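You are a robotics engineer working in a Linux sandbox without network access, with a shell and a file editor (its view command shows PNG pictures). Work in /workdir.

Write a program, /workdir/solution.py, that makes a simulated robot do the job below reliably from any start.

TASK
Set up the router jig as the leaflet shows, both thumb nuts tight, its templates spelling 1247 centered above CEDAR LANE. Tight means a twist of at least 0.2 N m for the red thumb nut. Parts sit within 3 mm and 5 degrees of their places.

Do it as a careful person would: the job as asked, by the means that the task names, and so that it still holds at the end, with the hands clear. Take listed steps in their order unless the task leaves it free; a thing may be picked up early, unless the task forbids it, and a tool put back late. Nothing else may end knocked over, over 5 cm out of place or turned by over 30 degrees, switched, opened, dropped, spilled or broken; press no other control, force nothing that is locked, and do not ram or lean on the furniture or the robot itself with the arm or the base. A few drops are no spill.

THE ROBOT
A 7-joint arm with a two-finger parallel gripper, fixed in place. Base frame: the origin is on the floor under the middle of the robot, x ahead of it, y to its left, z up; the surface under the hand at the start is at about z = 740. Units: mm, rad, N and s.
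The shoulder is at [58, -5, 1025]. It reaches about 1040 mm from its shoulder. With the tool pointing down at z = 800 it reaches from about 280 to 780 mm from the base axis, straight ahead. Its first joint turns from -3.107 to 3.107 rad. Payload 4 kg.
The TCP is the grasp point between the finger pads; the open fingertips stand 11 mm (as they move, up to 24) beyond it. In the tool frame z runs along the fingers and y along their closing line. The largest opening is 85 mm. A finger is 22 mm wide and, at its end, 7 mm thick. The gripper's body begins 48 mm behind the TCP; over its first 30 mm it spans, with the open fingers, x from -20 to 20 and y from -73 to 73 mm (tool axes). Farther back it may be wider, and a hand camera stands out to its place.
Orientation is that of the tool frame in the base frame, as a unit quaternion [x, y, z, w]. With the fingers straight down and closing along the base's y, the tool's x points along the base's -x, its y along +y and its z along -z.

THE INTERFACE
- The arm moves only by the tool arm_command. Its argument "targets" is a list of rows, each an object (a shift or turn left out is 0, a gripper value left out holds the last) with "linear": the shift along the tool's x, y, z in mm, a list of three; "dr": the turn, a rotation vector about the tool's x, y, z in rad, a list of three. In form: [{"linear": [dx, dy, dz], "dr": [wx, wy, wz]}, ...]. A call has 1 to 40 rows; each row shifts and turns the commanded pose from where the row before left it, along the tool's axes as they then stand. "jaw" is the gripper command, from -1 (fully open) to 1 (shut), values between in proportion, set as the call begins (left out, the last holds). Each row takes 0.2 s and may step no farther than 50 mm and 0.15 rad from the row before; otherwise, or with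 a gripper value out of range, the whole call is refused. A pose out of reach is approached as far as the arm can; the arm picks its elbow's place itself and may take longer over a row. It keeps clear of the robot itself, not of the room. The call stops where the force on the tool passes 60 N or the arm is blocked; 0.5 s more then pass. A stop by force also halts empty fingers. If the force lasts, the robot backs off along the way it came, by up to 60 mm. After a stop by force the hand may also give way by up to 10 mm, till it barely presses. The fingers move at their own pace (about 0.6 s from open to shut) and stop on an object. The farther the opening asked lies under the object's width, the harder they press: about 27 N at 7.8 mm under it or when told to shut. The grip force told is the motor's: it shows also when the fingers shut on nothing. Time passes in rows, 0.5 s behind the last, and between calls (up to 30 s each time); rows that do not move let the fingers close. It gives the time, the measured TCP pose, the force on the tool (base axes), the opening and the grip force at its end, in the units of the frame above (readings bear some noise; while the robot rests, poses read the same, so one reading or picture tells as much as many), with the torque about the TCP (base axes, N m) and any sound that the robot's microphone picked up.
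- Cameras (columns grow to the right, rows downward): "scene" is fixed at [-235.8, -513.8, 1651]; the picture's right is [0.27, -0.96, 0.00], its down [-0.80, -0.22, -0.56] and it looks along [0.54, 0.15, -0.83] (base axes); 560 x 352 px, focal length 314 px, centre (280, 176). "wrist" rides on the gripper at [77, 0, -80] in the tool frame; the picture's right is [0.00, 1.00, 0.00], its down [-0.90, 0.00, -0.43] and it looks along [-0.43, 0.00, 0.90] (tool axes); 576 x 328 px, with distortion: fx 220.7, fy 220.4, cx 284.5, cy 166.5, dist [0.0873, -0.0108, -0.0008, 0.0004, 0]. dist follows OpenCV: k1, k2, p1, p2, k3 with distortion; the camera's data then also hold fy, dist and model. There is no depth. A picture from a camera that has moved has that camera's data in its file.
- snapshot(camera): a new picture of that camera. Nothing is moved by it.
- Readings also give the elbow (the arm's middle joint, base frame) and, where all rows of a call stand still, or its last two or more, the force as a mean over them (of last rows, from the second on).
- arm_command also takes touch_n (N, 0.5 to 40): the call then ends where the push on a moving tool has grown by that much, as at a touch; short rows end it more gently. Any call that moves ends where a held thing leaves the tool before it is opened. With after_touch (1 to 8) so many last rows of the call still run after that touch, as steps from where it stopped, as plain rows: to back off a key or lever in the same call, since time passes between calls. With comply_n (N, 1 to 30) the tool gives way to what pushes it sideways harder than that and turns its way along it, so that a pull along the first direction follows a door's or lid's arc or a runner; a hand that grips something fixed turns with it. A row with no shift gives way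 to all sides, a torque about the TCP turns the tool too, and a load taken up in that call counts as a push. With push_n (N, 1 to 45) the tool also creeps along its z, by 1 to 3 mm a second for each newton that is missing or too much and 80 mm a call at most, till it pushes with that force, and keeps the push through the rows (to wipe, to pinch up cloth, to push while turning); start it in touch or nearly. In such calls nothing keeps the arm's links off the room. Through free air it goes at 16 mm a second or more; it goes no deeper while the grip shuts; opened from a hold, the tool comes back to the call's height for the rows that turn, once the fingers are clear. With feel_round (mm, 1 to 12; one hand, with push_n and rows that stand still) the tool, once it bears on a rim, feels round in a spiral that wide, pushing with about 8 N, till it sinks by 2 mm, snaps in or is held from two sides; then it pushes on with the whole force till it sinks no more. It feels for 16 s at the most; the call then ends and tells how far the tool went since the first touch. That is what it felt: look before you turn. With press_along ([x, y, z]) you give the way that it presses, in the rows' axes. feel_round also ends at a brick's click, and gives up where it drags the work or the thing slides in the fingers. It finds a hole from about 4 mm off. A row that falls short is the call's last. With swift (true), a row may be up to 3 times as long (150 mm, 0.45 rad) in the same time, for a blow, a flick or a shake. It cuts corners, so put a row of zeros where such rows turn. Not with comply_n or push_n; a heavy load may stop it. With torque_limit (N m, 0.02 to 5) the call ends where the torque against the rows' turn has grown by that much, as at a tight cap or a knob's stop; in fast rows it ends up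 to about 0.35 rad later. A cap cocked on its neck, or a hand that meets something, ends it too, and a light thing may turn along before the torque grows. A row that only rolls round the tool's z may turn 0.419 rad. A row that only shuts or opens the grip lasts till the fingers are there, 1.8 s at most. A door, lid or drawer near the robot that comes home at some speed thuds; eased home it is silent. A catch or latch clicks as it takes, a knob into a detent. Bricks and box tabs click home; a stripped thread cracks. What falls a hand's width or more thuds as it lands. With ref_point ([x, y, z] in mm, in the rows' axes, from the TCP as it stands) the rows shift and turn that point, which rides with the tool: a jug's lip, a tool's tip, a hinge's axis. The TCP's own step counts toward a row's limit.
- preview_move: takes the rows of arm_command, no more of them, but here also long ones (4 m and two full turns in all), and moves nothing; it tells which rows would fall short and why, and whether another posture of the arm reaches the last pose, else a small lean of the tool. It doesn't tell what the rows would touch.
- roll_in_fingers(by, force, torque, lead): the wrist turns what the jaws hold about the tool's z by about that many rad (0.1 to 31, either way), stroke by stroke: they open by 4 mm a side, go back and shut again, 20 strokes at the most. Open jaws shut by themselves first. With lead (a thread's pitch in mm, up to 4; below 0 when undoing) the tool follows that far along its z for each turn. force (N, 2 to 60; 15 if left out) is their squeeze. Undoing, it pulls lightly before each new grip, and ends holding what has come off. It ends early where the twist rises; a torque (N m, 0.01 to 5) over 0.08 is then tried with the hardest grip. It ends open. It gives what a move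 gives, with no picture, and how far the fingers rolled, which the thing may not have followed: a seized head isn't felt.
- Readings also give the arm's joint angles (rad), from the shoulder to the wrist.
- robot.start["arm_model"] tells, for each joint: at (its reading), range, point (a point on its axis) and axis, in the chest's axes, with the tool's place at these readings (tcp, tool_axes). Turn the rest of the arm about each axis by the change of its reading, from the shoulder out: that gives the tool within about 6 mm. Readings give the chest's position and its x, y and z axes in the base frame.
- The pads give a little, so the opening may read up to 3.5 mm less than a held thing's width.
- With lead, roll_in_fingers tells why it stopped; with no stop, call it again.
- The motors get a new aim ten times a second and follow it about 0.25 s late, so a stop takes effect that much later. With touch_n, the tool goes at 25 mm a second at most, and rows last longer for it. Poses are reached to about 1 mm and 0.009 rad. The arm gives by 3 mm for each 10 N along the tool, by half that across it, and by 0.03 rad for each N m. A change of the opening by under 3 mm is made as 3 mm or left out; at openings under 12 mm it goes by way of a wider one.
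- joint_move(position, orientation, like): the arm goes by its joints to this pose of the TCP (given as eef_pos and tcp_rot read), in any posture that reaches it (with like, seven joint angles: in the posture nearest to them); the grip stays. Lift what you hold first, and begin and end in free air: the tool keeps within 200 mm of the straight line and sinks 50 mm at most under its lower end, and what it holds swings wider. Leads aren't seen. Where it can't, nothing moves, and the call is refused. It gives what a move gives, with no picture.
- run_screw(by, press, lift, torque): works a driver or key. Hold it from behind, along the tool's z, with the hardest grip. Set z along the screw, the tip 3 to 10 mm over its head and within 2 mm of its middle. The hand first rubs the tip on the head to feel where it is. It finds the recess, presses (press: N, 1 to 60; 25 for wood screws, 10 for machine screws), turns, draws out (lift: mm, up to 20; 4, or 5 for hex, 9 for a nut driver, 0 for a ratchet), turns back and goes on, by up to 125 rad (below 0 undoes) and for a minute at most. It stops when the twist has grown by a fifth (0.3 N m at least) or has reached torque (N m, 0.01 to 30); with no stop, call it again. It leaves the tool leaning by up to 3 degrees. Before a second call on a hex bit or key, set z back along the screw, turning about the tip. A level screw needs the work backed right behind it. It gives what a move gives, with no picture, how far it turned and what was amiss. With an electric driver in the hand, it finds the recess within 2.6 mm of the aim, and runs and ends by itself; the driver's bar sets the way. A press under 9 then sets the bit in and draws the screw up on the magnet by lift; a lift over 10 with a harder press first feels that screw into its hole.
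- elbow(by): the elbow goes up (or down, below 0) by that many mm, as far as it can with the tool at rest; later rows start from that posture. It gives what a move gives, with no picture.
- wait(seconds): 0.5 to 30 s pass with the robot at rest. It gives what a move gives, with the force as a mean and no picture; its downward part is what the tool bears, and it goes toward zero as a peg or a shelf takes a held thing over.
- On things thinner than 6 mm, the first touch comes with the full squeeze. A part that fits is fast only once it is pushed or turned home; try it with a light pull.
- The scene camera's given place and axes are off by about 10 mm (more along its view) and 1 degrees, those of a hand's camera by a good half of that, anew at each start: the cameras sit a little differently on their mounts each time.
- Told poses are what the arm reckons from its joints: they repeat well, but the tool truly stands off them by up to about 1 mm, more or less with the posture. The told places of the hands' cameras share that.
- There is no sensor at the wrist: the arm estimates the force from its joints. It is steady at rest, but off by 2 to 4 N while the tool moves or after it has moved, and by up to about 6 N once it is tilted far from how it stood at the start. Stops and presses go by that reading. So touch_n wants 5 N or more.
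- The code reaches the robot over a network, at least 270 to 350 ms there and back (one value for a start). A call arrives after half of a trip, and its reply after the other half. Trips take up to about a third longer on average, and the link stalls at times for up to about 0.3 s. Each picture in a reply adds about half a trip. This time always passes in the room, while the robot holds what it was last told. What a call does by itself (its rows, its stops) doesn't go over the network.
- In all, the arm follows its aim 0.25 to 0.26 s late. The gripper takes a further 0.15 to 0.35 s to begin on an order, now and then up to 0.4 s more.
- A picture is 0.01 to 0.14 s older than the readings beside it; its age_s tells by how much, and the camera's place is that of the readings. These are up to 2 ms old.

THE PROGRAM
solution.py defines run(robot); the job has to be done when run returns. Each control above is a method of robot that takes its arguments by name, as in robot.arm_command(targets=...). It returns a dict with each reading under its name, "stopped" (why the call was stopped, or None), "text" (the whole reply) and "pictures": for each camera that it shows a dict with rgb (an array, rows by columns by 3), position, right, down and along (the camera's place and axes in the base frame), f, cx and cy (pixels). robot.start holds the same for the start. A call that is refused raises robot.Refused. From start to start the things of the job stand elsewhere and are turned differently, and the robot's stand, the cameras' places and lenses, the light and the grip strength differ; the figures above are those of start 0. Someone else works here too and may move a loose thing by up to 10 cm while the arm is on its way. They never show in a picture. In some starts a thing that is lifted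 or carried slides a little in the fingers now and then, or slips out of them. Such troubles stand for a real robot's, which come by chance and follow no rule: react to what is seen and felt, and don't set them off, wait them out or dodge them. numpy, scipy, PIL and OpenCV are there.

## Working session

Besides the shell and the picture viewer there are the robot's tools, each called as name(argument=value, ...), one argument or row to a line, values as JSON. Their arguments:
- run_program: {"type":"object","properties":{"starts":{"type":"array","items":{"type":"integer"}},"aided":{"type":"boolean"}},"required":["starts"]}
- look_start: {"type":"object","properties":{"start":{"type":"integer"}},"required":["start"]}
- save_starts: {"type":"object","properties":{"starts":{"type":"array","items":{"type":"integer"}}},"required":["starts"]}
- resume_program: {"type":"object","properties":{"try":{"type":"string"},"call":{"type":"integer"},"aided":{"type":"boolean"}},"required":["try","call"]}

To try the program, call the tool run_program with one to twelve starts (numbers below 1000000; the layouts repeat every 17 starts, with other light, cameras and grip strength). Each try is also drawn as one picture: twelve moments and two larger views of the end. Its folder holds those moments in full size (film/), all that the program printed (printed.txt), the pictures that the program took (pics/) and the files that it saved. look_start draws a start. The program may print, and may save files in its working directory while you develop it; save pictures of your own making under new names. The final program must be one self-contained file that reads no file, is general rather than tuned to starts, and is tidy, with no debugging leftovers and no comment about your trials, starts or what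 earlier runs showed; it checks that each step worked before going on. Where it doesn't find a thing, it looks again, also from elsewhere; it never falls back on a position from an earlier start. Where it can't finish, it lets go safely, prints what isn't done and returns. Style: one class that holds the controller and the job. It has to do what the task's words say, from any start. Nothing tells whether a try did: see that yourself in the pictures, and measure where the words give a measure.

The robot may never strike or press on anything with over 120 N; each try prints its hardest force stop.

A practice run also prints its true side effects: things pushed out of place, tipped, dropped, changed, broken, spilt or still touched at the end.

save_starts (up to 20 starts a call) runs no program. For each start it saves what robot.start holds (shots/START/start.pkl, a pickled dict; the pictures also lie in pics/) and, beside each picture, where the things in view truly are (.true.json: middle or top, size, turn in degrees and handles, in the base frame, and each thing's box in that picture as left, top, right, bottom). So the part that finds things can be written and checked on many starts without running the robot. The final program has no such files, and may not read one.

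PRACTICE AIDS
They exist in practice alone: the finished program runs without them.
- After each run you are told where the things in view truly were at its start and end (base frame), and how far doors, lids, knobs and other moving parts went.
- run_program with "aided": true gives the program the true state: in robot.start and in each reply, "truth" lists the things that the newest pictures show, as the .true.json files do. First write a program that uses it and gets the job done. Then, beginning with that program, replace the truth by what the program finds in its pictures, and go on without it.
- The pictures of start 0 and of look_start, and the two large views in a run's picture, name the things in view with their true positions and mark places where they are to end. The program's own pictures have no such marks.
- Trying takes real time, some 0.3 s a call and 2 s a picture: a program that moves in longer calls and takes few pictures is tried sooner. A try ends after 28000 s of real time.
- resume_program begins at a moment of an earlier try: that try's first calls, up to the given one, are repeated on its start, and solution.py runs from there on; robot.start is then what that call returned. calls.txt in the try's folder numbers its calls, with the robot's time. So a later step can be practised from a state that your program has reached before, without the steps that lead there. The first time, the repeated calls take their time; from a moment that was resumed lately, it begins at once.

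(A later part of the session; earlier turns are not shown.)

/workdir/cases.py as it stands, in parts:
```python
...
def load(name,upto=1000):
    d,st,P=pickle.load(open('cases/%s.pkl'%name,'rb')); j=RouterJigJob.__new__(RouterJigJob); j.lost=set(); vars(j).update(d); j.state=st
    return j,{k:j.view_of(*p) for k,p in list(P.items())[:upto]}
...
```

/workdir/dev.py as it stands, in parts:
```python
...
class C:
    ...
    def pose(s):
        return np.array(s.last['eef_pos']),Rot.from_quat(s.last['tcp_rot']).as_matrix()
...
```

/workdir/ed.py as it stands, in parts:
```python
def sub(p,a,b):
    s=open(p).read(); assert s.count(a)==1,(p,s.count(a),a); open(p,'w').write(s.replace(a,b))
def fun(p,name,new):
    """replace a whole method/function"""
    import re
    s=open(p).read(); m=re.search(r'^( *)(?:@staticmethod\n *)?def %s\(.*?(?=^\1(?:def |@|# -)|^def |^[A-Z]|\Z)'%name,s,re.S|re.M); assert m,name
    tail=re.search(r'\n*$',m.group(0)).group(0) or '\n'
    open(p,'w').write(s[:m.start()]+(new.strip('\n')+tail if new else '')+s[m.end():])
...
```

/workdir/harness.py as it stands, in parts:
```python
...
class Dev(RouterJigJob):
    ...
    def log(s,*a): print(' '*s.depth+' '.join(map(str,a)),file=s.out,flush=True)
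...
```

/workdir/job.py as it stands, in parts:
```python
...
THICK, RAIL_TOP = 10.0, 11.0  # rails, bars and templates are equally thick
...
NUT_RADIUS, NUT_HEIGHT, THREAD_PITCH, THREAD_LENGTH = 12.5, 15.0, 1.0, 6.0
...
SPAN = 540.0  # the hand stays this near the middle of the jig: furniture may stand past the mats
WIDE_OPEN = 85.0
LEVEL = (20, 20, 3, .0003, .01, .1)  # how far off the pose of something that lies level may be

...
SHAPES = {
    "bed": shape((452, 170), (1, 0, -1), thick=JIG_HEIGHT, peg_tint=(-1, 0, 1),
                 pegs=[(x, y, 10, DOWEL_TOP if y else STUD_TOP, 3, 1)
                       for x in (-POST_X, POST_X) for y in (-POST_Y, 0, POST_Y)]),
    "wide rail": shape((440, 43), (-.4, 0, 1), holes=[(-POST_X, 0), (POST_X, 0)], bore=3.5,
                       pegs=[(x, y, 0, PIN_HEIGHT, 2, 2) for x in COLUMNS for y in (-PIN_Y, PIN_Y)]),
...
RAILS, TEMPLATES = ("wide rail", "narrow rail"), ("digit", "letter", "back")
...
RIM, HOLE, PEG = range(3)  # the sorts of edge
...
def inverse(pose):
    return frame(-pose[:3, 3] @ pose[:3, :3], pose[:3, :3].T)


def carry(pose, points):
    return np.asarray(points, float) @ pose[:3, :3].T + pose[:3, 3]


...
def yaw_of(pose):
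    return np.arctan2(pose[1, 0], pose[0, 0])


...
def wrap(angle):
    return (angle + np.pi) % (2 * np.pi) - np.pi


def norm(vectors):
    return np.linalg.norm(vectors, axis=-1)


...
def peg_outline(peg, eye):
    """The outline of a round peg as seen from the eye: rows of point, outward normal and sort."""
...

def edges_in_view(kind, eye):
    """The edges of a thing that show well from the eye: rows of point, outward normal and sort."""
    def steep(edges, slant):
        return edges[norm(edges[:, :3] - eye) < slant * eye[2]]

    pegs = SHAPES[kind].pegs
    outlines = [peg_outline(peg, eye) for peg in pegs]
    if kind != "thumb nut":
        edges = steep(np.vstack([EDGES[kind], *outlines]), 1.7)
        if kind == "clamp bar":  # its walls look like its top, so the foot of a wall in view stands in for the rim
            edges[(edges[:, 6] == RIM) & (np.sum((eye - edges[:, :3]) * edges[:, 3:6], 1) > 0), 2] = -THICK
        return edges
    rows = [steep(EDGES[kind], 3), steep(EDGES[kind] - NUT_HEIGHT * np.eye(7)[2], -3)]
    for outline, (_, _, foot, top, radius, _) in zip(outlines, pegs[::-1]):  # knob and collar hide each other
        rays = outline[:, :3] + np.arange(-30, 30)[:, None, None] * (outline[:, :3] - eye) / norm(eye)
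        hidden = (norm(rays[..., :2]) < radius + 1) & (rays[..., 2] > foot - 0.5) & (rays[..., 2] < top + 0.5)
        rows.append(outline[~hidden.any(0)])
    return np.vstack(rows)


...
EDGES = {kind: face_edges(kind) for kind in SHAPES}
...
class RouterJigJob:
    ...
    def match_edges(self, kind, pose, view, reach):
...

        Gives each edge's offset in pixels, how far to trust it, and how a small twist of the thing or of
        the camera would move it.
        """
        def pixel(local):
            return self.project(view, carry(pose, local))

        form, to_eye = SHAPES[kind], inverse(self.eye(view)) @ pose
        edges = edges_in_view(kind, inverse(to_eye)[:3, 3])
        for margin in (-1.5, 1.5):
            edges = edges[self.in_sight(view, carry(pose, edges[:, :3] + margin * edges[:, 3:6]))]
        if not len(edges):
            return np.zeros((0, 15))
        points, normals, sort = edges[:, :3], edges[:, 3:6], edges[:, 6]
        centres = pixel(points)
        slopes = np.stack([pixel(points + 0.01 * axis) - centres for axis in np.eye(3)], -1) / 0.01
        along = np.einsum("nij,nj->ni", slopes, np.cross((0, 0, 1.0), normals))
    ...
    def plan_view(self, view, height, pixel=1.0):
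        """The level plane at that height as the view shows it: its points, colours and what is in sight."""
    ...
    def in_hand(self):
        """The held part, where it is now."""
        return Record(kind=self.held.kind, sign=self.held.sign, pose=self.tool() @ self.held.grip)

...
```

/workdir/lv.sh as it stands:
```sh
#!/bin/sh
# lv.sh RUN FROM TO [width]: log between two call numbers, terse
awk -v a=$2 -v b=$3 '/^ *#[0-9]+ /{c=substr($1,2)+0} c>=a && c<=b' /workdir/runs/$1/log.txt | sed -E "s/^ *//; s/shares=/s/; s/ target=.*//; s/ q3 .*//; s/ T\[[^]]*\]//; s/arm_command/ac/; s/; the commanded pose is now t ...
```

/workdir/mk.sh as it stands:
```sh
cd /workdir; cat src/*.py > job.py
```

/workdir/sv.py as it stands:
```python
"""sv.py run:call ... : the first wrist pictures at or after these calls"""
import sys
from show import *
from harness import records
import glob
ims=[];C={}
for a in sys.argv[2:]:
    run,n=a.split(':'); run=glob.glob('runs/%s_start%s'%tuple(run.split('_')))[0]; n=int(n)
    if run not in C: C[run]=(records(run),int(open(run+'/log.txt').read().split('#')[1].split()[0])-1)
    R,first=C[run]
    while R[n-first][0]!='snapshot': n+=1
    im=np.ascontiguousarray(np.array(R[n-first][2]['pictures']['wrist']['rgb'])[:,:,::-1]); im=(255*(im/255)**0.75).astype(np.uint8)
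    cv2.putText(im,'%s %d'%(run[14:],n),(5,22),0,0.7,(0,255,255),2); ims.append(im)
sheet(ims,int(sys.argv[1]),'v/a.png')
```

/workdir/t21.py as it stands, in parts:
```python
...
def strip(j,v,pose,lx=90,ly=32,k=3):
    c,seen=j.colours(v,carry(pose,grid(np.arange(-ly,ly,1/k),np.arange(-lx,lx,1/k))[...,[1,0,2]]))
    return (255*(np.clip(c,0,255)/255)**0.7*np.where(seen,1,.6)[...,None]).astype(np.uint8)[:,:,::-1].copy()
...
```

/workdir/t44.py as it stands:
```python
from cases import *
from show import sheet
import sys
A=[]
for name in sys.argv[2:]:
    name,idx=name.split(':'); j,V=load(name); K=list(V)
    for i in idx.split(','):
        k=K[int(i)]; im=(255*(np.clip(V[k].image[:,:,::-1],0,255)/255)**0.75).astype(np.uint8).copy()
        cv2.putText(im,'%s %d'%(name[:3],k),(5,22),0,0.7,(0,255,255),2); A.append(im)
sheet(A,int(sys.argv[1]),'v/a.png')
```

```bash
cd /workdir; cat > t45.py <<'E'
import glob,re
tot=0;picks=0
for d in sorted(glob.glob('runs/02[0-9]_*')+glob.glob('runs/03*_*')):
    try: L=open(d+'/log.txt').read().split('\n')
    except: continue
    cur='';last=None;ph='';c=0;pk=0;n=0;tp=0
    for i,l in enumerate(L):
        m=re.match(r'\s*#(\d+) (\d+)s (\S+).* w([\d.]+) ',l)
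        if m:
            c=int(m[1]);t=int(m[2]);w=float(m[4]);last=l
            if c==pk+1: tp=t
        s=l.strip()
        if s.startswith('TEXT') and 'left the tool' in s and "'jaw'" not in last:
            print(d[5:],cur,'call',c,'after',c-pk-1,'calls',t-tp,'s',last.split()[2],s[5:25],'in',ph,'pick no',n); tot+=1
        if s.startswith('> pick'): cur=s[9:22]; pk=c; ph='pick'; picks+=1; n+=1
        elif ph and s.startswith(('> line_up','> check_grip','> lower','> set_aside','> feel')): ph=s.split()[1]
        elif s.startswith('> release'): ph=''
print(tot,picks)
E
python3 t45.py; grep -c FAILED runs/030_start303/log.txt; grep -B3 -A3 "fell short" runs/030_start303/log.txt | cut -c1-200 | head -40
```

```text
022_start102 thumb nut (54 call 279 after 6 calls 834 s arm_command[5] stopped in row 4: th in pick pick no 8
022_start102 thumb nut (54 call 295 after 6 calls 864 s arm_command[5] stopped in row 5: th in pick pick no 9
022_start102 thumb nut (54 call 311 after 6 calls 893 s arm_command[5] stopped in row 5: th in pick pick no 10
022_start102 thumb nut (54 call 325 after 6 calls 918 s arm_command[5] stopped in row 5: th in pick pick no 11
022_start102 thumb nut (54 call 342 after 8 calls 948 s arm_command[6] stopped in row 1: th in line_up pick no 12
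022_start102 thumb nut (54 call 360 after 8 calls 983 s arm_command[3] stopped in row 2: th in set_aside pick no 13
022_start102 thumb nut (54 call 387 after 7 calls 1073 s arm_command[5] stopped in row 5: th in pick pick no 14
022_start102 thumb nut (53 call 405 after 8 calls 1106 s arm_command[5] stopped in row 1: th in line_up pick no 15
022_start102 thumb nut (54 call 430 after 6 calls 1198 s arm_command[5] stopped in row 4: th in pick pick no 16
022_start102 thumb nut (54 call 446 after 6 calls 1226 s arm_command[5] stopped in row 5: th in pick pick no 17
022_start102 thumb nut (53 call 461 after 7 calls 1253 s arm_command[5] stopped in row 5: th in pick pick no 18
022_start103 thumb nut (47 call 228 after 7 calls 472 s arm_command[5] stopped in row 5: th in pick pick no 9
022_start103 thumb nut (47 call 245 after 7 calls 522 s arm_command[5] stopped in row 5: th in pick pick no 10
022_start104 letter L (524 call 549 after 13 calls 1372 s arm_command[5] stopped in row 5: th in check_grip pick no 20
022_start105 narrow rail ( call 83 after 9 calls 195 s arm_command[9] stopped in row 6: th in line_up pick no 2
022_start105 clamp bar (20 call 266 after 7 calls 508 s arm_command[8] stopped in row 6: th in pick pick no 12
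022_start118 clamp bar (36 call 187 after 10 calls 407 s joint_move stopped: the held th in line_up pick no 5
022_start128 thumb nut (18 call 355 after 7 calls 1341 s arm_command[5] stopped in row 5: th in pick pick no 12
022_start128 thumb nut (18 call 382 after 7 calls 1389 s arm_command[5] stopped in row 5: th in pick pick no 14
022_start128 thumb nut (17 call 397 after 6 calls 1417 s arm_command[5] stopped in row 5: th in pick pick no 15
022_start128 thumb nut (17 call 413 after 7 calls 1442 s arm_command[5] stopped in row 5: th in pick pick no 16
022_start128 thumb nut (17 call 429 after 7 calls 1470 s arm_command[5] stopped in row 5: th in pick pick no 17
022_start128 thumb nut (17 call 445 after 7 calls 1499 s arm_command[5] stopped in row 5: th in pick pick no 18
022_start128 thumb nut (17 call 461 after 7 calls 1531 s arm_command[5] stopped in row 5: th in pick pick no 19
022_start128 thumb nut (17 call 477 after 7 calls 1561 s arm_command[5] stopped in row 5: th in pick pick no 20
022_start128 thumb nut (17 call 506 after 7 calls 1618 s arm_command[5] stopped in row 5: th in pick pick no 22
022_start128 thumb nut (17 call 522 after 7 calls 1647 s arm_command[5] stopped in row 5: th in pick pick no 23
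022_start128 thumb nut (16 call 538 after 7 calls 1678 s arm_command[5] stopped in row 5: th in pick pick no 24
022_start128 thumb nut (16 call 554 after 7 calls 1706 s arm_command[5] stopped in row 5: th in pick pick no 25
022_start128 thumb nut (16 call 569 after 7 calls 1737 s arm_command[5] stopped in row 5: th in pick pick no 26
022_start128 thumb nut (16 call 585 after 7 calls 1766 s arm_command[5] stopped in row 5: th in pick pick no 27
022_start128 thumb nut (16 call 600 after 7 calls 1793 s arm_command[5] stopped in row 5: th in pick pick no 28
022_start128 thumb nut (16 call 614 after 6 calls 1815 s arm_command[5] stopped in row 5: th in pick pick no 29
023_start202 wide rail (32 call 57 after 9 calls 172 s arm_command[12] stopped in row 12: t in line_up pick no 1
023_start202 letter D (202 call 526 after 9 calls 1632 s joint_move stopped: the held th in line_up pick no 15
023_start204 digit 1 (581. call 325 after 10 calls 1149 s arm_command[2] stopped in row 1: th in line_up pick no 8
023_start204 digit 2 (112. call 348 after 10 calls 1186 s arm_command[2] stopped in row 2: th in line_up pick no 9
023_start213 digit 1 (511. call 326 after 9 calls 1084 s joint_move stopped: the held th in line_up pick no 9
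023_start213 letter D (71. call 522 after 10 calls 1450 s joint_move heard: thud | stoppe in line_up pick no 16
024_start344 clamp bar (48 call 246 after 7 calls 746 s arm_command[5] stopped in row 5: th in line_up pick no 8
024_start345 narrow rail ( call 410 after 39 calls 1277 s joint_move stopped: the held th in  pick no 10
025_start370 letter R (397 call 647 after 8 calls 1363 s arm_command[8] stopped in row 1: th in line_up pick no 20
029_start379 letter L (467 call 422 after 2 calls 5 s arm_command[10] heard: thud | hardes in pick pick no 12
029_start379 letter E (-96 call 472 after 9 calls 46 s arm_command[15] hardest press of bas in lower pick no 14
029_start382 narrow rail ( call 82 after 2 calls 4 s arm_command[13] stopped in row 11: t in line_up pick no 2
030_start311 narrow rail ( call 127 after 2 calls 3 s arm_command[16] stopped in row 3: th in line_up pick no 4
46 979
16
    #325 snap
  < fit clamp bar <(633.26 -180.90 749.85 y134.98 t0.00) score=0.81 shares=[0.81 0.9  0.  ]> 
    #326 728s arm_command[2]  -> [639.0, -176.2, 803.1] F[-5.0, 4.3, 28.1] T[-0.53, 0.4, -0.03] w34.0 q3 0.02 q7 -0.58 
  FAILED in approach : a move was stopped: the arm fell short
   #327 729s arm_command[3]  -> [635.4, -178.3, 832.4] F[0.5, -0.8, -0.8] T[0.06, 0.12, -0.15] w33.2 q3 0.01 q7 -0.56 
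   #328 730s arm_command[1]  -> [635.9, -178.9, 851.6] F[-0.6, 0.7, 0.6] T[-0.21, -0.09, -0.08] w33.2 q3 0.01 q7 -0.56 
   #329 732s arm_command[2] {'jaw': -1.0} -> [593.4, -136.4, 854.9] F[1.5, -1.0, -0.8] T[0.08, 0.16, 0.03] w85.3 q3 -0.10 q7 -0.79 
--
    #339 snap
  < fit clamp bar <(633.03 -180.88 749.61 y134.98 t0.00) score=0.71 shares=[0.71 0.9  0.  ]> 
    #340 747s arm_command[2]  -> [639.3, -176.4, 802.9] F[-4.3, 3.5, 28.1] T[-0.27, 0.75, -0.03] w34.0 q3 -0.09 q7 -0.64 
  FAILED in approach : a move was stopped: the arm fell short
   #341 748s arm_command[3]  -> [636.0, -179.5, 833.0] F[-1.2, -0.5, -2.3] T[0.04, -0.16, -0.08] w33.2 q3 -0.10 q7 -0.62 
   #342 750s arm_command[1]  -> [636.4, -178.9, 850.6] F[-0.8, -1.2, -1.1] T[0.06, -0.05, -0.14] w33.2 q3 -0.10 q7 -0.61 
   #343 751s arm_command[2] {'jaw': -1.0} -> [593.0, -136.0, 855.4] F[0.1, -0.4, -1.0] T[0.0, -0.14, -0.08] w85.3 q3 -0.22 q7 -0.87 
--
    #353 snap
  < fit clamp bar <(633.19 -180.92 749.73 y134.84 t0.00) score=0.73 shares=[0.73 0.96 0.  ]> 
    #354 767s arm_command[2]  -> [639.7, -175.4, 799.2] F[-4.3, 4.4, 23.6] T[-0.6, 0.4, 0.14] w33.2 q3 -0.22 q7 -0.70 
  FAILED in approach : a move was stopped: the arm fell short
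   #355 769s arm_command[3]  -> [636.8, -178.6, 834.9] F[-0.2, -0.1, 1.3] T[0.02, 0.15, 0.07] w32.3 q3 -0.23 q7 -0.68 
   #356 771s arm_command[1]  -> [636.7, -178.0, 852.0] F[-1.4, 0.8, 1.5] T[-0.13, -0.1, 0.04] w32.3 q3 -0.23 q7 -0.67 
   #357 772s arm_command[2] {'jaw': -1.0} -> [592.9, -135.8, 856.0] F[-2.0, 0.8, 1.4] T[-0.03, -0.29, -0.12] w84.8 q3 -0.34 q7 -0.96 
--
    #367 snap
  < fit clamp bar <(633.30 -181.09 750.21 y134.94 t0.00) score=0.80 shares=[0.8  0.94 0.  ]> 
    #368 788s arm_command[2]  -> [638.5, -176.2, 802.8] F[-6.0, 3.6, 28.8] T[-0.34, 0.72, 0.05] w34.4 q3 0.05 q7 -0.57 
  FAILED in approach : a move was stopped: the arm fell short
   #369 790s arm_command[3]  -> [636.2, -179.5, 833.6] F[-1.1, -0.9, -1.0] T[0.02, 0.0, -0.06] w33.2 q3 0.04 q7 -0.55 
   #370 791s arm_command[1]  -> [636.1, -179.3, 850.6] F[-1.2, -0.4, 1.2] T[-0.01, -0.22, -0.08] w33.2 q3 0.04 q7 -0.54 
   #371 793s arm_command[2] {'jaw': -1.0} -> [592.2, -136.2, 854.3] F[0.7, -1.0, -0.8] T[0.05, 0.08, -0.07] w85.3 q3 0.08 q7 -0.66 
--
    #381 snap
  < fit clamp bar <(633.24 -180.95 750.20 y135.02 t0.01) score=0.77 shares=[0.77 0.92 0.  ]> 
    #382 808s arm_command[2]  -> [638.5, -175.8, 802.6] F[-7.1, 5.5, 28.2] T[-0.42, 0.52, 0.01] w34.4 q3 0.05 q7 -0.57 
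  FAILED in approach : a move was stopped: the arm fell short
   #383 809s arm_command[3]  -> [636.0, -178.3, 832.7] F[-0.8, -1.1, -0.6] T[0.1, -0.1, 0.06] w33.6 q3 0.04 q7 -0.55 
   #384 810s arm_command[1]  -> [635.4, -178.7, 851.4] F[-0.6, -0.8, -0.2] T[0.09, -0.03, -0.06] w33.6 q3 0.04 q7 -0.54 
   #385 812s arm_command[2] {'jaw': -1.0} -> [592.2, -136.5, 854.8] F[-0.8, -0.4, -1.2] T[0.12, -0.31, -0.04] w84.8 q3 0.07 q7 -0.65 
--
```

```bash
cd /workdir; ./lv.sh 030_start303 260 330 200 | grep -v -E "^#[0-9]+ [0-9]+s (ac\[[0-9]+\] *->|joint_move)" | head -50;  python3 sv.py 3 030_303:245 030_303:262 030_303:322 030_303:325 030_308:96 030_308:100
```

```text
#261 587s ac[1] {jaw: -1.0} -> [593.1, -136.0, 855.6] F[0.0, 0.7, -0.1] w84.8
< find  <clamp bar (651.36 -148.99 772.16 y155.58 t14.77)> 
> look_around [<clamp bar (651.36 -148.99 772.16 y155.58 t14.77)>]
< find  <clamp bar (631.94 -181.53 748.77 y135.01 t0.00)> 
< locate   (-241.84 -65.33 -26.21 yaw -90.94 pitch 4.90 roll -15.51)
< plan  <hold=(-0.00 -2.23 17.26 y180.00 t174.27) opening=33 depth=5.23 cost=44.07
#324 726s ac[6] {jaw: 0.22} -> [638.1, -176.7, 806.3] F[-1.2, -0.1, 2.2] w33.2
< fit clamp bar <(633.26 -180.90 749.85 y134.98 t0.00) score=0.81 s[0.81 0.9  0.  ]> 
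#329 732s ac[2] {jaw: -1.0} -> [593.4, -136.4, 854.9] F[1.5, -1.0, -0.8] w85.3
```

View /workdir/v/a.png

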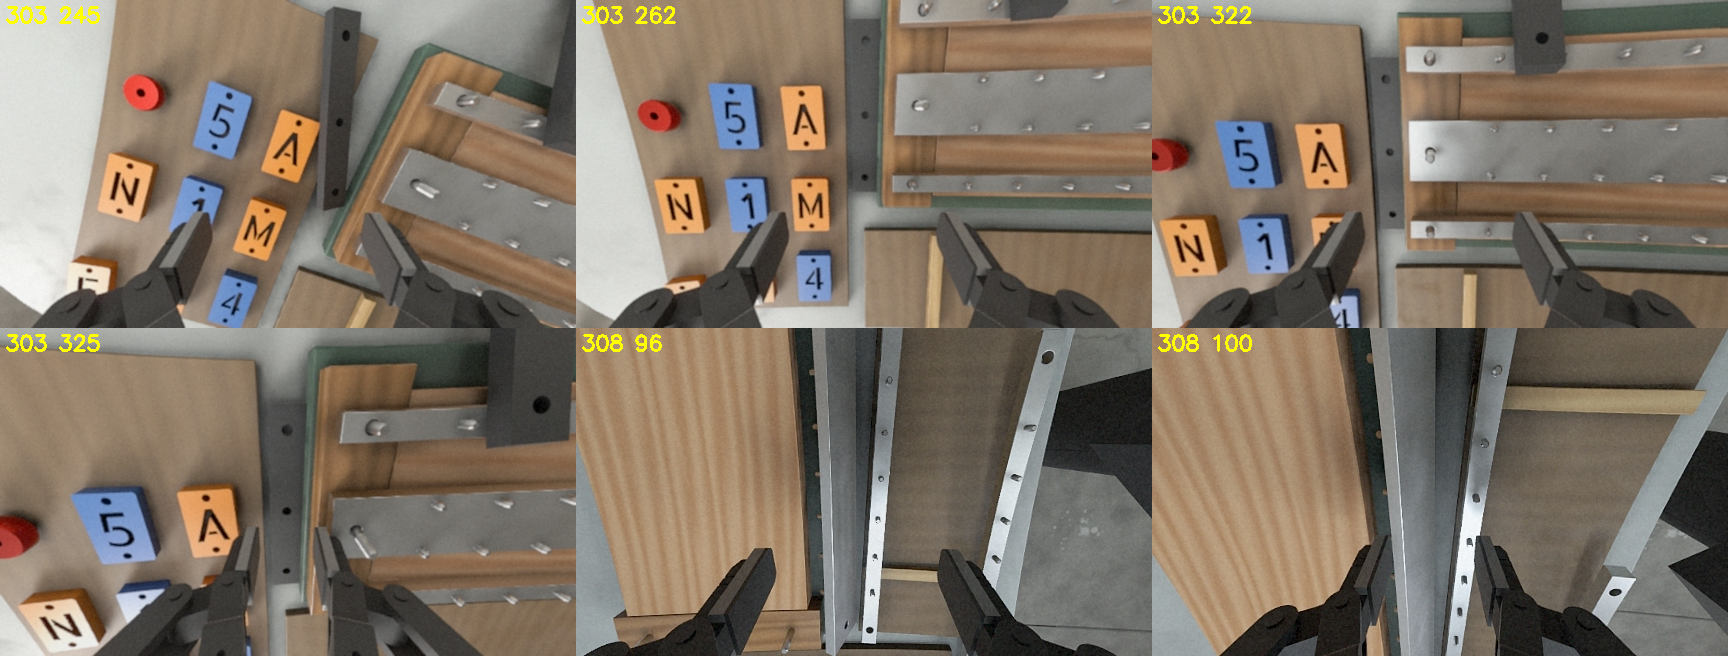

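```bash
cd /workdir
cat > t46.py <<'E'
from cases import *
from show import sheet
import sys,time
def pin_rows(j,view,yaw,level):
    plan=j.plan_view(view,level)
    img=cv2.GaussianBlur(plan.image,(0,0),1.0)
    dx,dy=np.round(6*np.array([np.cos(yaw),np.sin(yaw)])).astype(int)
    a,b=(img-np.roll(img,(k*dy,k*dx),(0,1)) for k in (-1,1))
    ridge=np.sqrt(np.maximum(a*b,0).sum(-1))*plan.seen
    near=cv2.dilate(ridge,np.ones((5,5)))
    spots=np.argwhere((ridge>6)&(ridge==cv2.dilate(ridge,np.ones((9,9)))))[:,::-1].astype(float)
    step=(spots[:,None]-spots[None])/4
    pitch=norm(step); ok=(np.abs(pitch/36-1)<0.17)&(step@(np.cos(yaw),np.sin(yaw))>0.93*pitch)
    i,k=np.nonzero(ok)
    idx=np.arange(-6,10)[:,None]+np.arange(10)[None]*0
    first=np.arange(-5,1)
    P=spots[k][:,None,None]+(first[:,None]+np.arange(19)[None]/2)[None,:,:,None]*step[i,k][:,None,None]
    P=P.reshape(-1,19,2)
    q=np.clip(np.round(P).astype(int),0,len(near)-1)
    val=np.log(near[q[...,1],q[...,0]]+3)
    score=np.clip(val[:,::2]-np.median(val[:,1::2],1,keepdims=True),0,1).mean(1)
    eye=j.eye(view)[:3,3]; out=[]
    for n in np.argsort(-score)[:300]:
        ends=np.c_[P[n,[0,-1]],(0,0)]+plan.points[0,0]
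        mid=ends.mean(0)
        if all(abs(np.cross(mid-o[3],(np.cos(o[2]),np.sin(o[2]),0))[2])>6 for o in out):
            out.append((score[n],eye+(mid-eye)*324/norm(ends[1]-ends[0]),np.arctan2(*(ends[1]-ends[0])[1::-1]),mid,P[n,::2]))
    return out[:5],plan,ridge,len(spots)
if __name__=='__main__':
  A=[]
  for name in sys.argv[1:]:
    j,V=load(name,4); part=j.in_hand(); print(name)
    for k,v in list(V.items())[:2]:
        t=time.time(); rows,plan,ridge,ns=pin_rows(j,v,yaw_of(part.pose),j.table+40)
        print('  ',k,ns,'%.1fs'%(time.time()-t),' | '.join('%.2f (%.0f %.0f %.0f) %.1f'%(s,*carry(inverse(j.jig),m),np.degrees(wrap(2*(y-yaw_of(j.jig)))/2)) for s,m,y,_,_ in rows if s>0.45))
E
python3 t46.py 300_157 301_151 304_58 306_188 308_54 310_133 311_106 347_82 351_58 354_114 382_82 302_60 305_264 309_58 340_124
```

```text
300_157
   160 827 0.3s 1.00 (-4 20 25) 0.3 | 1.00 (0 -17 12) 0.3 | 0.99 (106 16 40) -0.1 | 0.94 (181 -5 33) 4.6 | 0.89 (117 -17 42) -3.9
   162 863 0.2s 1.00 (-4 19 27) 0.3 | 1.00 (38 -19 7) -0.9 | 0.96 (-211 -28 -28) 2.5 | 0.94 (-215 -5 26) -3.7 | 0.92 (-204 -36 -15) 7.0
301_151
   155 840 0.2s 1.00 (0 16 13) 0.4 | 1.00 (-58 34 15) 0.7 | 1.00 (0 -16 13) -0.0 | 0.95 (-67 56 2) 0.8 | 0.89 (95 283 -22) 16.9
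   157 858 0.2s 1.00 (0 19 13) -0.0 | 1.00 (-1 -15 17) 0.3 | 1.00 (-57 35 0) -0.4 | 0.92 (-176 10 32) 9.4 | 0.90 (-216 13 25) 2.6
304_58
   62 829 0.2s 1.00 (56 -233 -8) 2.0 | 1.00 (16 -133 -10) 2.3 | 0.96 (12 -85 -9) 0.2 | 0.91 (19 -150 -32) 9.7 | 0.90 (-86 -111 -0) -14.4
   64 970 0.2s 1.00 (47 -133 -5) 2.0 | 1.00 (19 -235 -8) 2.0 | 1.00 (47 -85 -4) -0.1 | 0.98 (-195 -122 33) -6.7 | 0.96 (-205 -109 13) 13.4
306_188
   191 781 0.2s 1.00 (2 -15 36) -0.5 | 1.00 (-1 16 12) -0.0 | 1.00 (1 39 16) 1.3 | 0.90 (-97 38 -7) -1.8 | 0.90 (-316 -37 40) 10.4
   193 861 0.2s 1.00 (77 -10 40) 2.2 | 1.00 (1 38 12) 2.2 | 1.00 (1 17 13) 0.3 | 0.94 (254 1 -14) -3.9 | 0.92 (261 37 24) -6.6
308_54
   57 1596 0.4s 1.00 (-50 -139 -8) -2.0 | 1.00 (-230 -240 -24) -3.0 | 1.00 (-10 -88 -5) -0.3 | 0.95 (-223 -123 -26) -6.1 | 0.90 (28 -255 16) 13.3
   59 1632 0.3s 1.00 (-48 -139 -8) -2.6 | 0.98 (-6 -87 -0) 0.0 | 0.97 (-123 -127 -18) -6.6 | 0.91 (241 -160 -7) -6.1 | 0.88 (173 -138 -2) 2.6
310_133
   136 1185 0.2s 1.00 (-2 -14 13) -0.8 | 1.00 (12 -102 -27) -0.0 | 1.00 (-0 16 15) -0.4 | 1.00 (-56 -42 9) 0.3 | 0.99 (-50 -141 42) 10.1
   138 1047 0.2s 1.00 (-20 -42 11) 0.3 | 1.00 (1 -16 15) -0.0 | 1.00 (2 17 15) 0.3 | 1.00 (12 -103 -26) -0.0 | 0.95 (-199 -162 11) 20.1
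311_106
   109 1341 0.2s 1.00 (5 38 20) 0.0 | 1.00 (0 17 13) 0.3 | 1.00 (1 -16 13) 0.3 | 0.92 (83 -213 3) 1.7 | 0.91 (3 23 10) -3.8
   111 1377 0.2s 1.00 (-0 36 10) 0.9 | 1.00 (4 16 7) 0.3 | 1.00 (-1 -14 20) -0.5 | 0.98 (-267 -64 14) 8.5 | 0.93 (-210 20 -12) 5.4
347_82
   85 823 0.2s 1.00 (1 17 11) -0.2 | 1.00 (2 -15 12) -1.6 | 0.99 (-144 -22 29) 2.1 | 0.94 (-241 13 1) 4.0 | 0.90 (-50 -232 5) -2.4
   87 688 0.2s 1.00 (2 -17 13) 0.3 | 1.00 (2 15 13) -0.2 | 0.98 (-8 -103 -41) -1.5 | 0.91 (126 -237 -51) 9.3 | 0.90 (-48 -240 -10) -2.3
351_58
   62 1300 0.3s 1.00 (31 -101 -6) -1.2 | 1.00 (-7 -124 -24) 0.0 | 0.97 (-227 -111 -32) -6.2 | 0.94 (-150 -106 -16) 1.3 | 0.94 (-309 13 2) -12.9
   64 1341 0.3s 1.00 (-45 -100 -9) 0.0 | 0.98 (-9 -126 -34) -2.2 | 0.90 (-149 -122 -19) -1.3 | 0.90 (-217 -185 -61) 12.5 | 0.90 (-44 -120 30) 7.7
354_114
   117 641 0.2s 1.00 (-153 -5 31) 0.0 | 1.00 (3 15 6) 0.0 | 0.91 (-77 -260 -35) 1.3 | 0.90 (95 -138 -24) 4.6 | 0.90 (-209 20 -13) -1.8
   119 585 0.2s 1.00 (2 17 15) 0.0 | 1.00 (-9 -6 28) -0.3 | 0.90 (258 -138 -60) 0.7 | 0.89 (282 -143 -42) 6.8 | 0.86 (-34 -116 19) -15.4
382_82
   85 581 0.1s 1.00 (4 38 7) 0.4 | 1.00 (-69 -14 16) 2.0 | 1.00 (1 18 13) 0.4 | 0.93 (-108 42 -11) -2.5 | 0.90 (109 -15 13) 0.4
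   87 584 0.1s 1.00 (1 18 9) 0.1 | 1.00 (1 -14 20) -0.4 | 1.00 (4 39 10) -0.1 | 0.92 (-175 24 -11) 7.2 | 0.90 (-255 -119 -33) -13.1
302_60
   63 631 0.2s 0.90 (-27 -129 -11) 2.0 | 0.90 (234 -105 7) 8.9 | 0.89 (114 -263 -13) -1.8 | 0.85 (65 -140 29) -11.5 | 0.83 (-10 -126 14) -3.6
   65 630 0.2s 1.00 (10 -129 -15) 1.4 | 0.90 (-239 -110 2) -11.7 | 0.88 (-311 -85 -17) -13.0 | 0.84 (-93 240 -29) -15.7 | 0.83 (-141 153 -2) 15.9
305_264
   267 809 0.2s 1.00 (0 17 13) 0.2 | 1.00 (1 -17 13) 0.2 | 1.00 (118 61 25) -1.9 | 1.00 (2 60 15) 0.5 | 0.94 (178 -93 42) 1.2
   269 793 0.2s 1.00 (-0 16 9) -0.0 | 1.00 (35 59 19) 0.2 | 1.00 (-2 -16 18) -0.6 | 0.92 (-249 -78 45) 11.5 | 0.90 (-57 -153 37) 7.7
309_58
   61 776 0.1s 1.00 (13 -188 -10) 2.9 | 1.00 (12 -154 -8) 2.5 | 1.00 (45 -137 -3) 2.2 | 0.97 (-131 -148 6) -13.2 | 0.92 (-306 -177 -1) 19.6
   63 786 0.1s 1.00 (-44 -140 15) -0.1 | 1.00 (46 -139 -11) 3.2 | 1.00 (-15 -150 11) 2.4 | 1.00 (13 -186 -8) 3.1 | 0.98 (-57 -134 7) -0.9
340_124
   128 870 0.2s 1.00 (1 17 12) 0.1 | 1.00 (-35 -35 11) -0.2 | 1.00 (0 -17 12) 0.1 | 0.99 (227 -7 21) 2.2 | 0.87 (209 15 -34) 8.9
   130 880 0.2s 1.00 (37 -35 14) 0.9 | 1.00 (1 17 12) -0.5 | 0.97 (1 -17 11) -0.2 | 0.90 (-216 8 28) 2.4 | 0.90 (-178 -10 29) -8.2
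```

```bash
cd /workdir; mkdir -p src_v2; cp src/*.py src_v2/; sh mk.sh; cp job.py job_v2.py; cat ed.py; cat > p1.py <<'E'
from ed import *
fun(H,'edges_in_view','''def strip_outline(kind, eye):
    """The two long edges that bound a rail or bar as seen from the eye: rows of point, outward normal and sort."""
    (length, width), rows = SHAPES[kind].size, []
    for side, up in product((-1, 1), (-1, 1)):
        y, z = side * width / 2, (up - 1) * THICK / 2 - 0.01
        if (side * (eye[1] - y) > 0) != (up * (eye[2] - z) > 0):
            rows += [[x, y, z, 0, 0.7 * side, 0.7 * up, RIM] for x in np.linspace(3 - length / 2, length / 2 - 3, 90)]
    return np.reshape(rows, (-1, 7))


def edges_in_view(kind, eye, up):
    """The edges of a thing that show well from the eye: rows of point, outward normal and sort."""
    def steep(edges, reach):
        return edges[norm(edges[:, :3] - eye) < reach]

    pegs = SHAPES[kind].pegs
    outlines = [peg_outline(peg, eye) for peg in pegs]
    if kind in RAILS and up[2] < UPRIGHT:
        holes = steep(EDGES[kind][EDGES[kind][:, 6] == HOLE], 1.7 * eye[2])
        return steep(np.vstack([strip_outline(kind, eye), holes, *outlines]), 1.7 * eye @ up)
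    if kind != "thumb nut":
        edges = steep(np.vstack([EDGES[kind], *outlines]), 1.7 * eye[2])
        if kind == "clamp bar":  # its walls look like its top, so the foot of a wall in view stands in for the rim
            edges[(edges[:, 6] == RIM) & (np.sum((eye - edges[:, :3]) * edges[:, 3:6], 1) > 0), 2] = -THICK
        return edges
    rows = [steep(EDGES[kind], 3 * eye[2]), steep(EDGES[kind] - NUT_HEIGHT * np.eye(7)[2], -3 * eye[2])]
    for outline, (_, _, foot, top, radius, _) in zip(outlines, pegs[::-1]):  # knob and collar hide each other
        rays = outline[:, :3] + np.arange(-30, 30)[:, None, None] * (outline[:, :3] - eye) / norm(eye)
        hidden = (norm(rays[..., :2]) < radius + 1) & (rays[..., 2] > foot - 0.5) & (rays[..., 2] < top + 0.5)
        rows.append(outline[~hidden.any(0)])
    return np.vstack(rows)
''')
sub(V,'edges_in_view(kind, inverse(to_eye)[:3, 3])','edges_in_view(kind, inverse(to_eye)[:3, 3], pose[2, :3])')
sub(H,'WIDE_OPEN = 85.0\n','UPRIGHT = 0.85  # a part whose z points up by less than this has tipped over\nWIDE_OPEN = 85.0\n')
E
python3 p1.py; sh mk.sh; cat show.py | head -40
```

```text
def sub(p,a,b):
    s=open(p).read(); assert s.count(a)==1,(p,s.count(a),a); open(p,'w').write(s.replace(a,b))
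def fun(p,name,new):
    """replace a whole method/function"""
    import re
    s=open(p).read(); m=re.search(r'^( *)(?:@staticmethod\n *)?def %s\(.*?(?=^\1(?:def |@|# -)|^def |^[A-Z]|\Z)'%name,s,re.S|re.M); assert m,name
    tail=re.search(r'\n*$',m.group(0)).group(0) or '\n'
    open(p,'w').write(s[:m.start()]+(new.strip('\n')+tail if new else '')+s[m.end():])
V='src/c_vision.py'; M='src/d_move.py'; J='src/e_job.py'; H='src/a_head.py'; I='src/b_init.py'
import pickle,cv2,numpy as np,sys
def sheet(ims,cols,out):
    h=max(i.shape[0] for i in ims);w=max(i.shape[1] for i in ims)
    ims=[cv2.copyMakeBorder(i,0,h-i.shape[0],0,w-i.shape[1],0) for i in ims]
    while len(ims)%cols: ims.append(ims[0]*0)
    im=np.vstack([np.hstack(ims[i:i+cols]) for i in range(0,len(ims),cols)]); k=min(1,1800/max(im.shape))
    cv2.imwrite(out,cv2.resize(im,None,fx=k,fy=k,interpolation=cv2.INTER_AREA))
if __name__=='__main__':
    S=pickle.load(open(sys.argv[1]+'/shots.pkl','rb')); sc=float(sys.argv[2]); cols=int(sys.argv[3])
    ims=[]
    for i in map(int,sys.argv[4:]):
        im=cv2.resize(S[i]['rgb'][:,:,::-1],None,fx=sc,fy=sc,interpolation=cv2.INTER_CUBIC); cv2.putText(im,str(i)+' '+str(S[i].get('tag','')),(5,22),0,0.7,(0,255,255),2); ims.append(im)
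    sheet(ims,cols,'v/a.png')
def row(ims,out='v/a.png',h=800):
    ims=[np.ascontiguousarray(np.rot90(i)) if i.shape[1]>i.shape[0] else i for i in ims]
    sheet([np.hstack([cv2.resize(i,(int(i.shape[1]*h/i.shape[0]),h),interpolation=cv2.INTER_AREA) for i in ims])],1,out)
def crops(items,cols,size=(120,120),zoom=4,out='v/a.png'):
    """items: (run, call, centre px or None)"""
    from harness import records
    ims=[]; C={}
    for run,n,px in items:
        if run not in C: C[run]=(records('/workdir/runs/'+run),int(open('/workdir/runs/%s/log.txt'%run).read().split('#')[1].split()[0])-1)
        R,first=C[run]; im=np.ascontiguousarray(np.array(R[n-first][2]['pictures']['wrist']['rgb'])[:,:,::-1])
        if px is not None: im=cv2.getRectSubPix(im,size,tuple(map(float,px)))
        im=cv2.resize(im,None,fx=zoom,fy=zoom,interpolation=cv2.INTER_CUBIC); cv2.putText(im,'%s %d'%(run[9:],n),(5,22),0,0.7,(0,255,255),2); ims.append(im)
    sheet(ims,cols,out)
def overlay(j,v,kind,pose,zoom=3,pad=25):
    import job
    from job import carry,inverse
    eye=inverse(inverse(j.eye(v))@pose)[:3,3]; E=job.edges_in_view(kind,eye); P=carry(pose,E[:,:3]); px=j.project(v,P)[j.in_sight(v,P)]
    lo=np.maximum(px.min(0)-pad,0).astype(int); hi=(px.max(0)+pad).astype(int)
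    im=np.clip(v.image[lo[1]:hi[1],lo[0]:hi[0],::-1],0,255); im=(255*(im/255)**0.6).astype(np.uint8)
    im=cv2.resize(im,None,fx=zoom,fy=zoom,interpolation=cv2.INTER_CUBIC)
    for p in (px-lo+0.5)*zoom-0.5: cv2.circle(im,(int(p[0]*16),int(p[1]*16)),12,(0,255,0),-1,cv2.LINE_AA,4)
    return im
```

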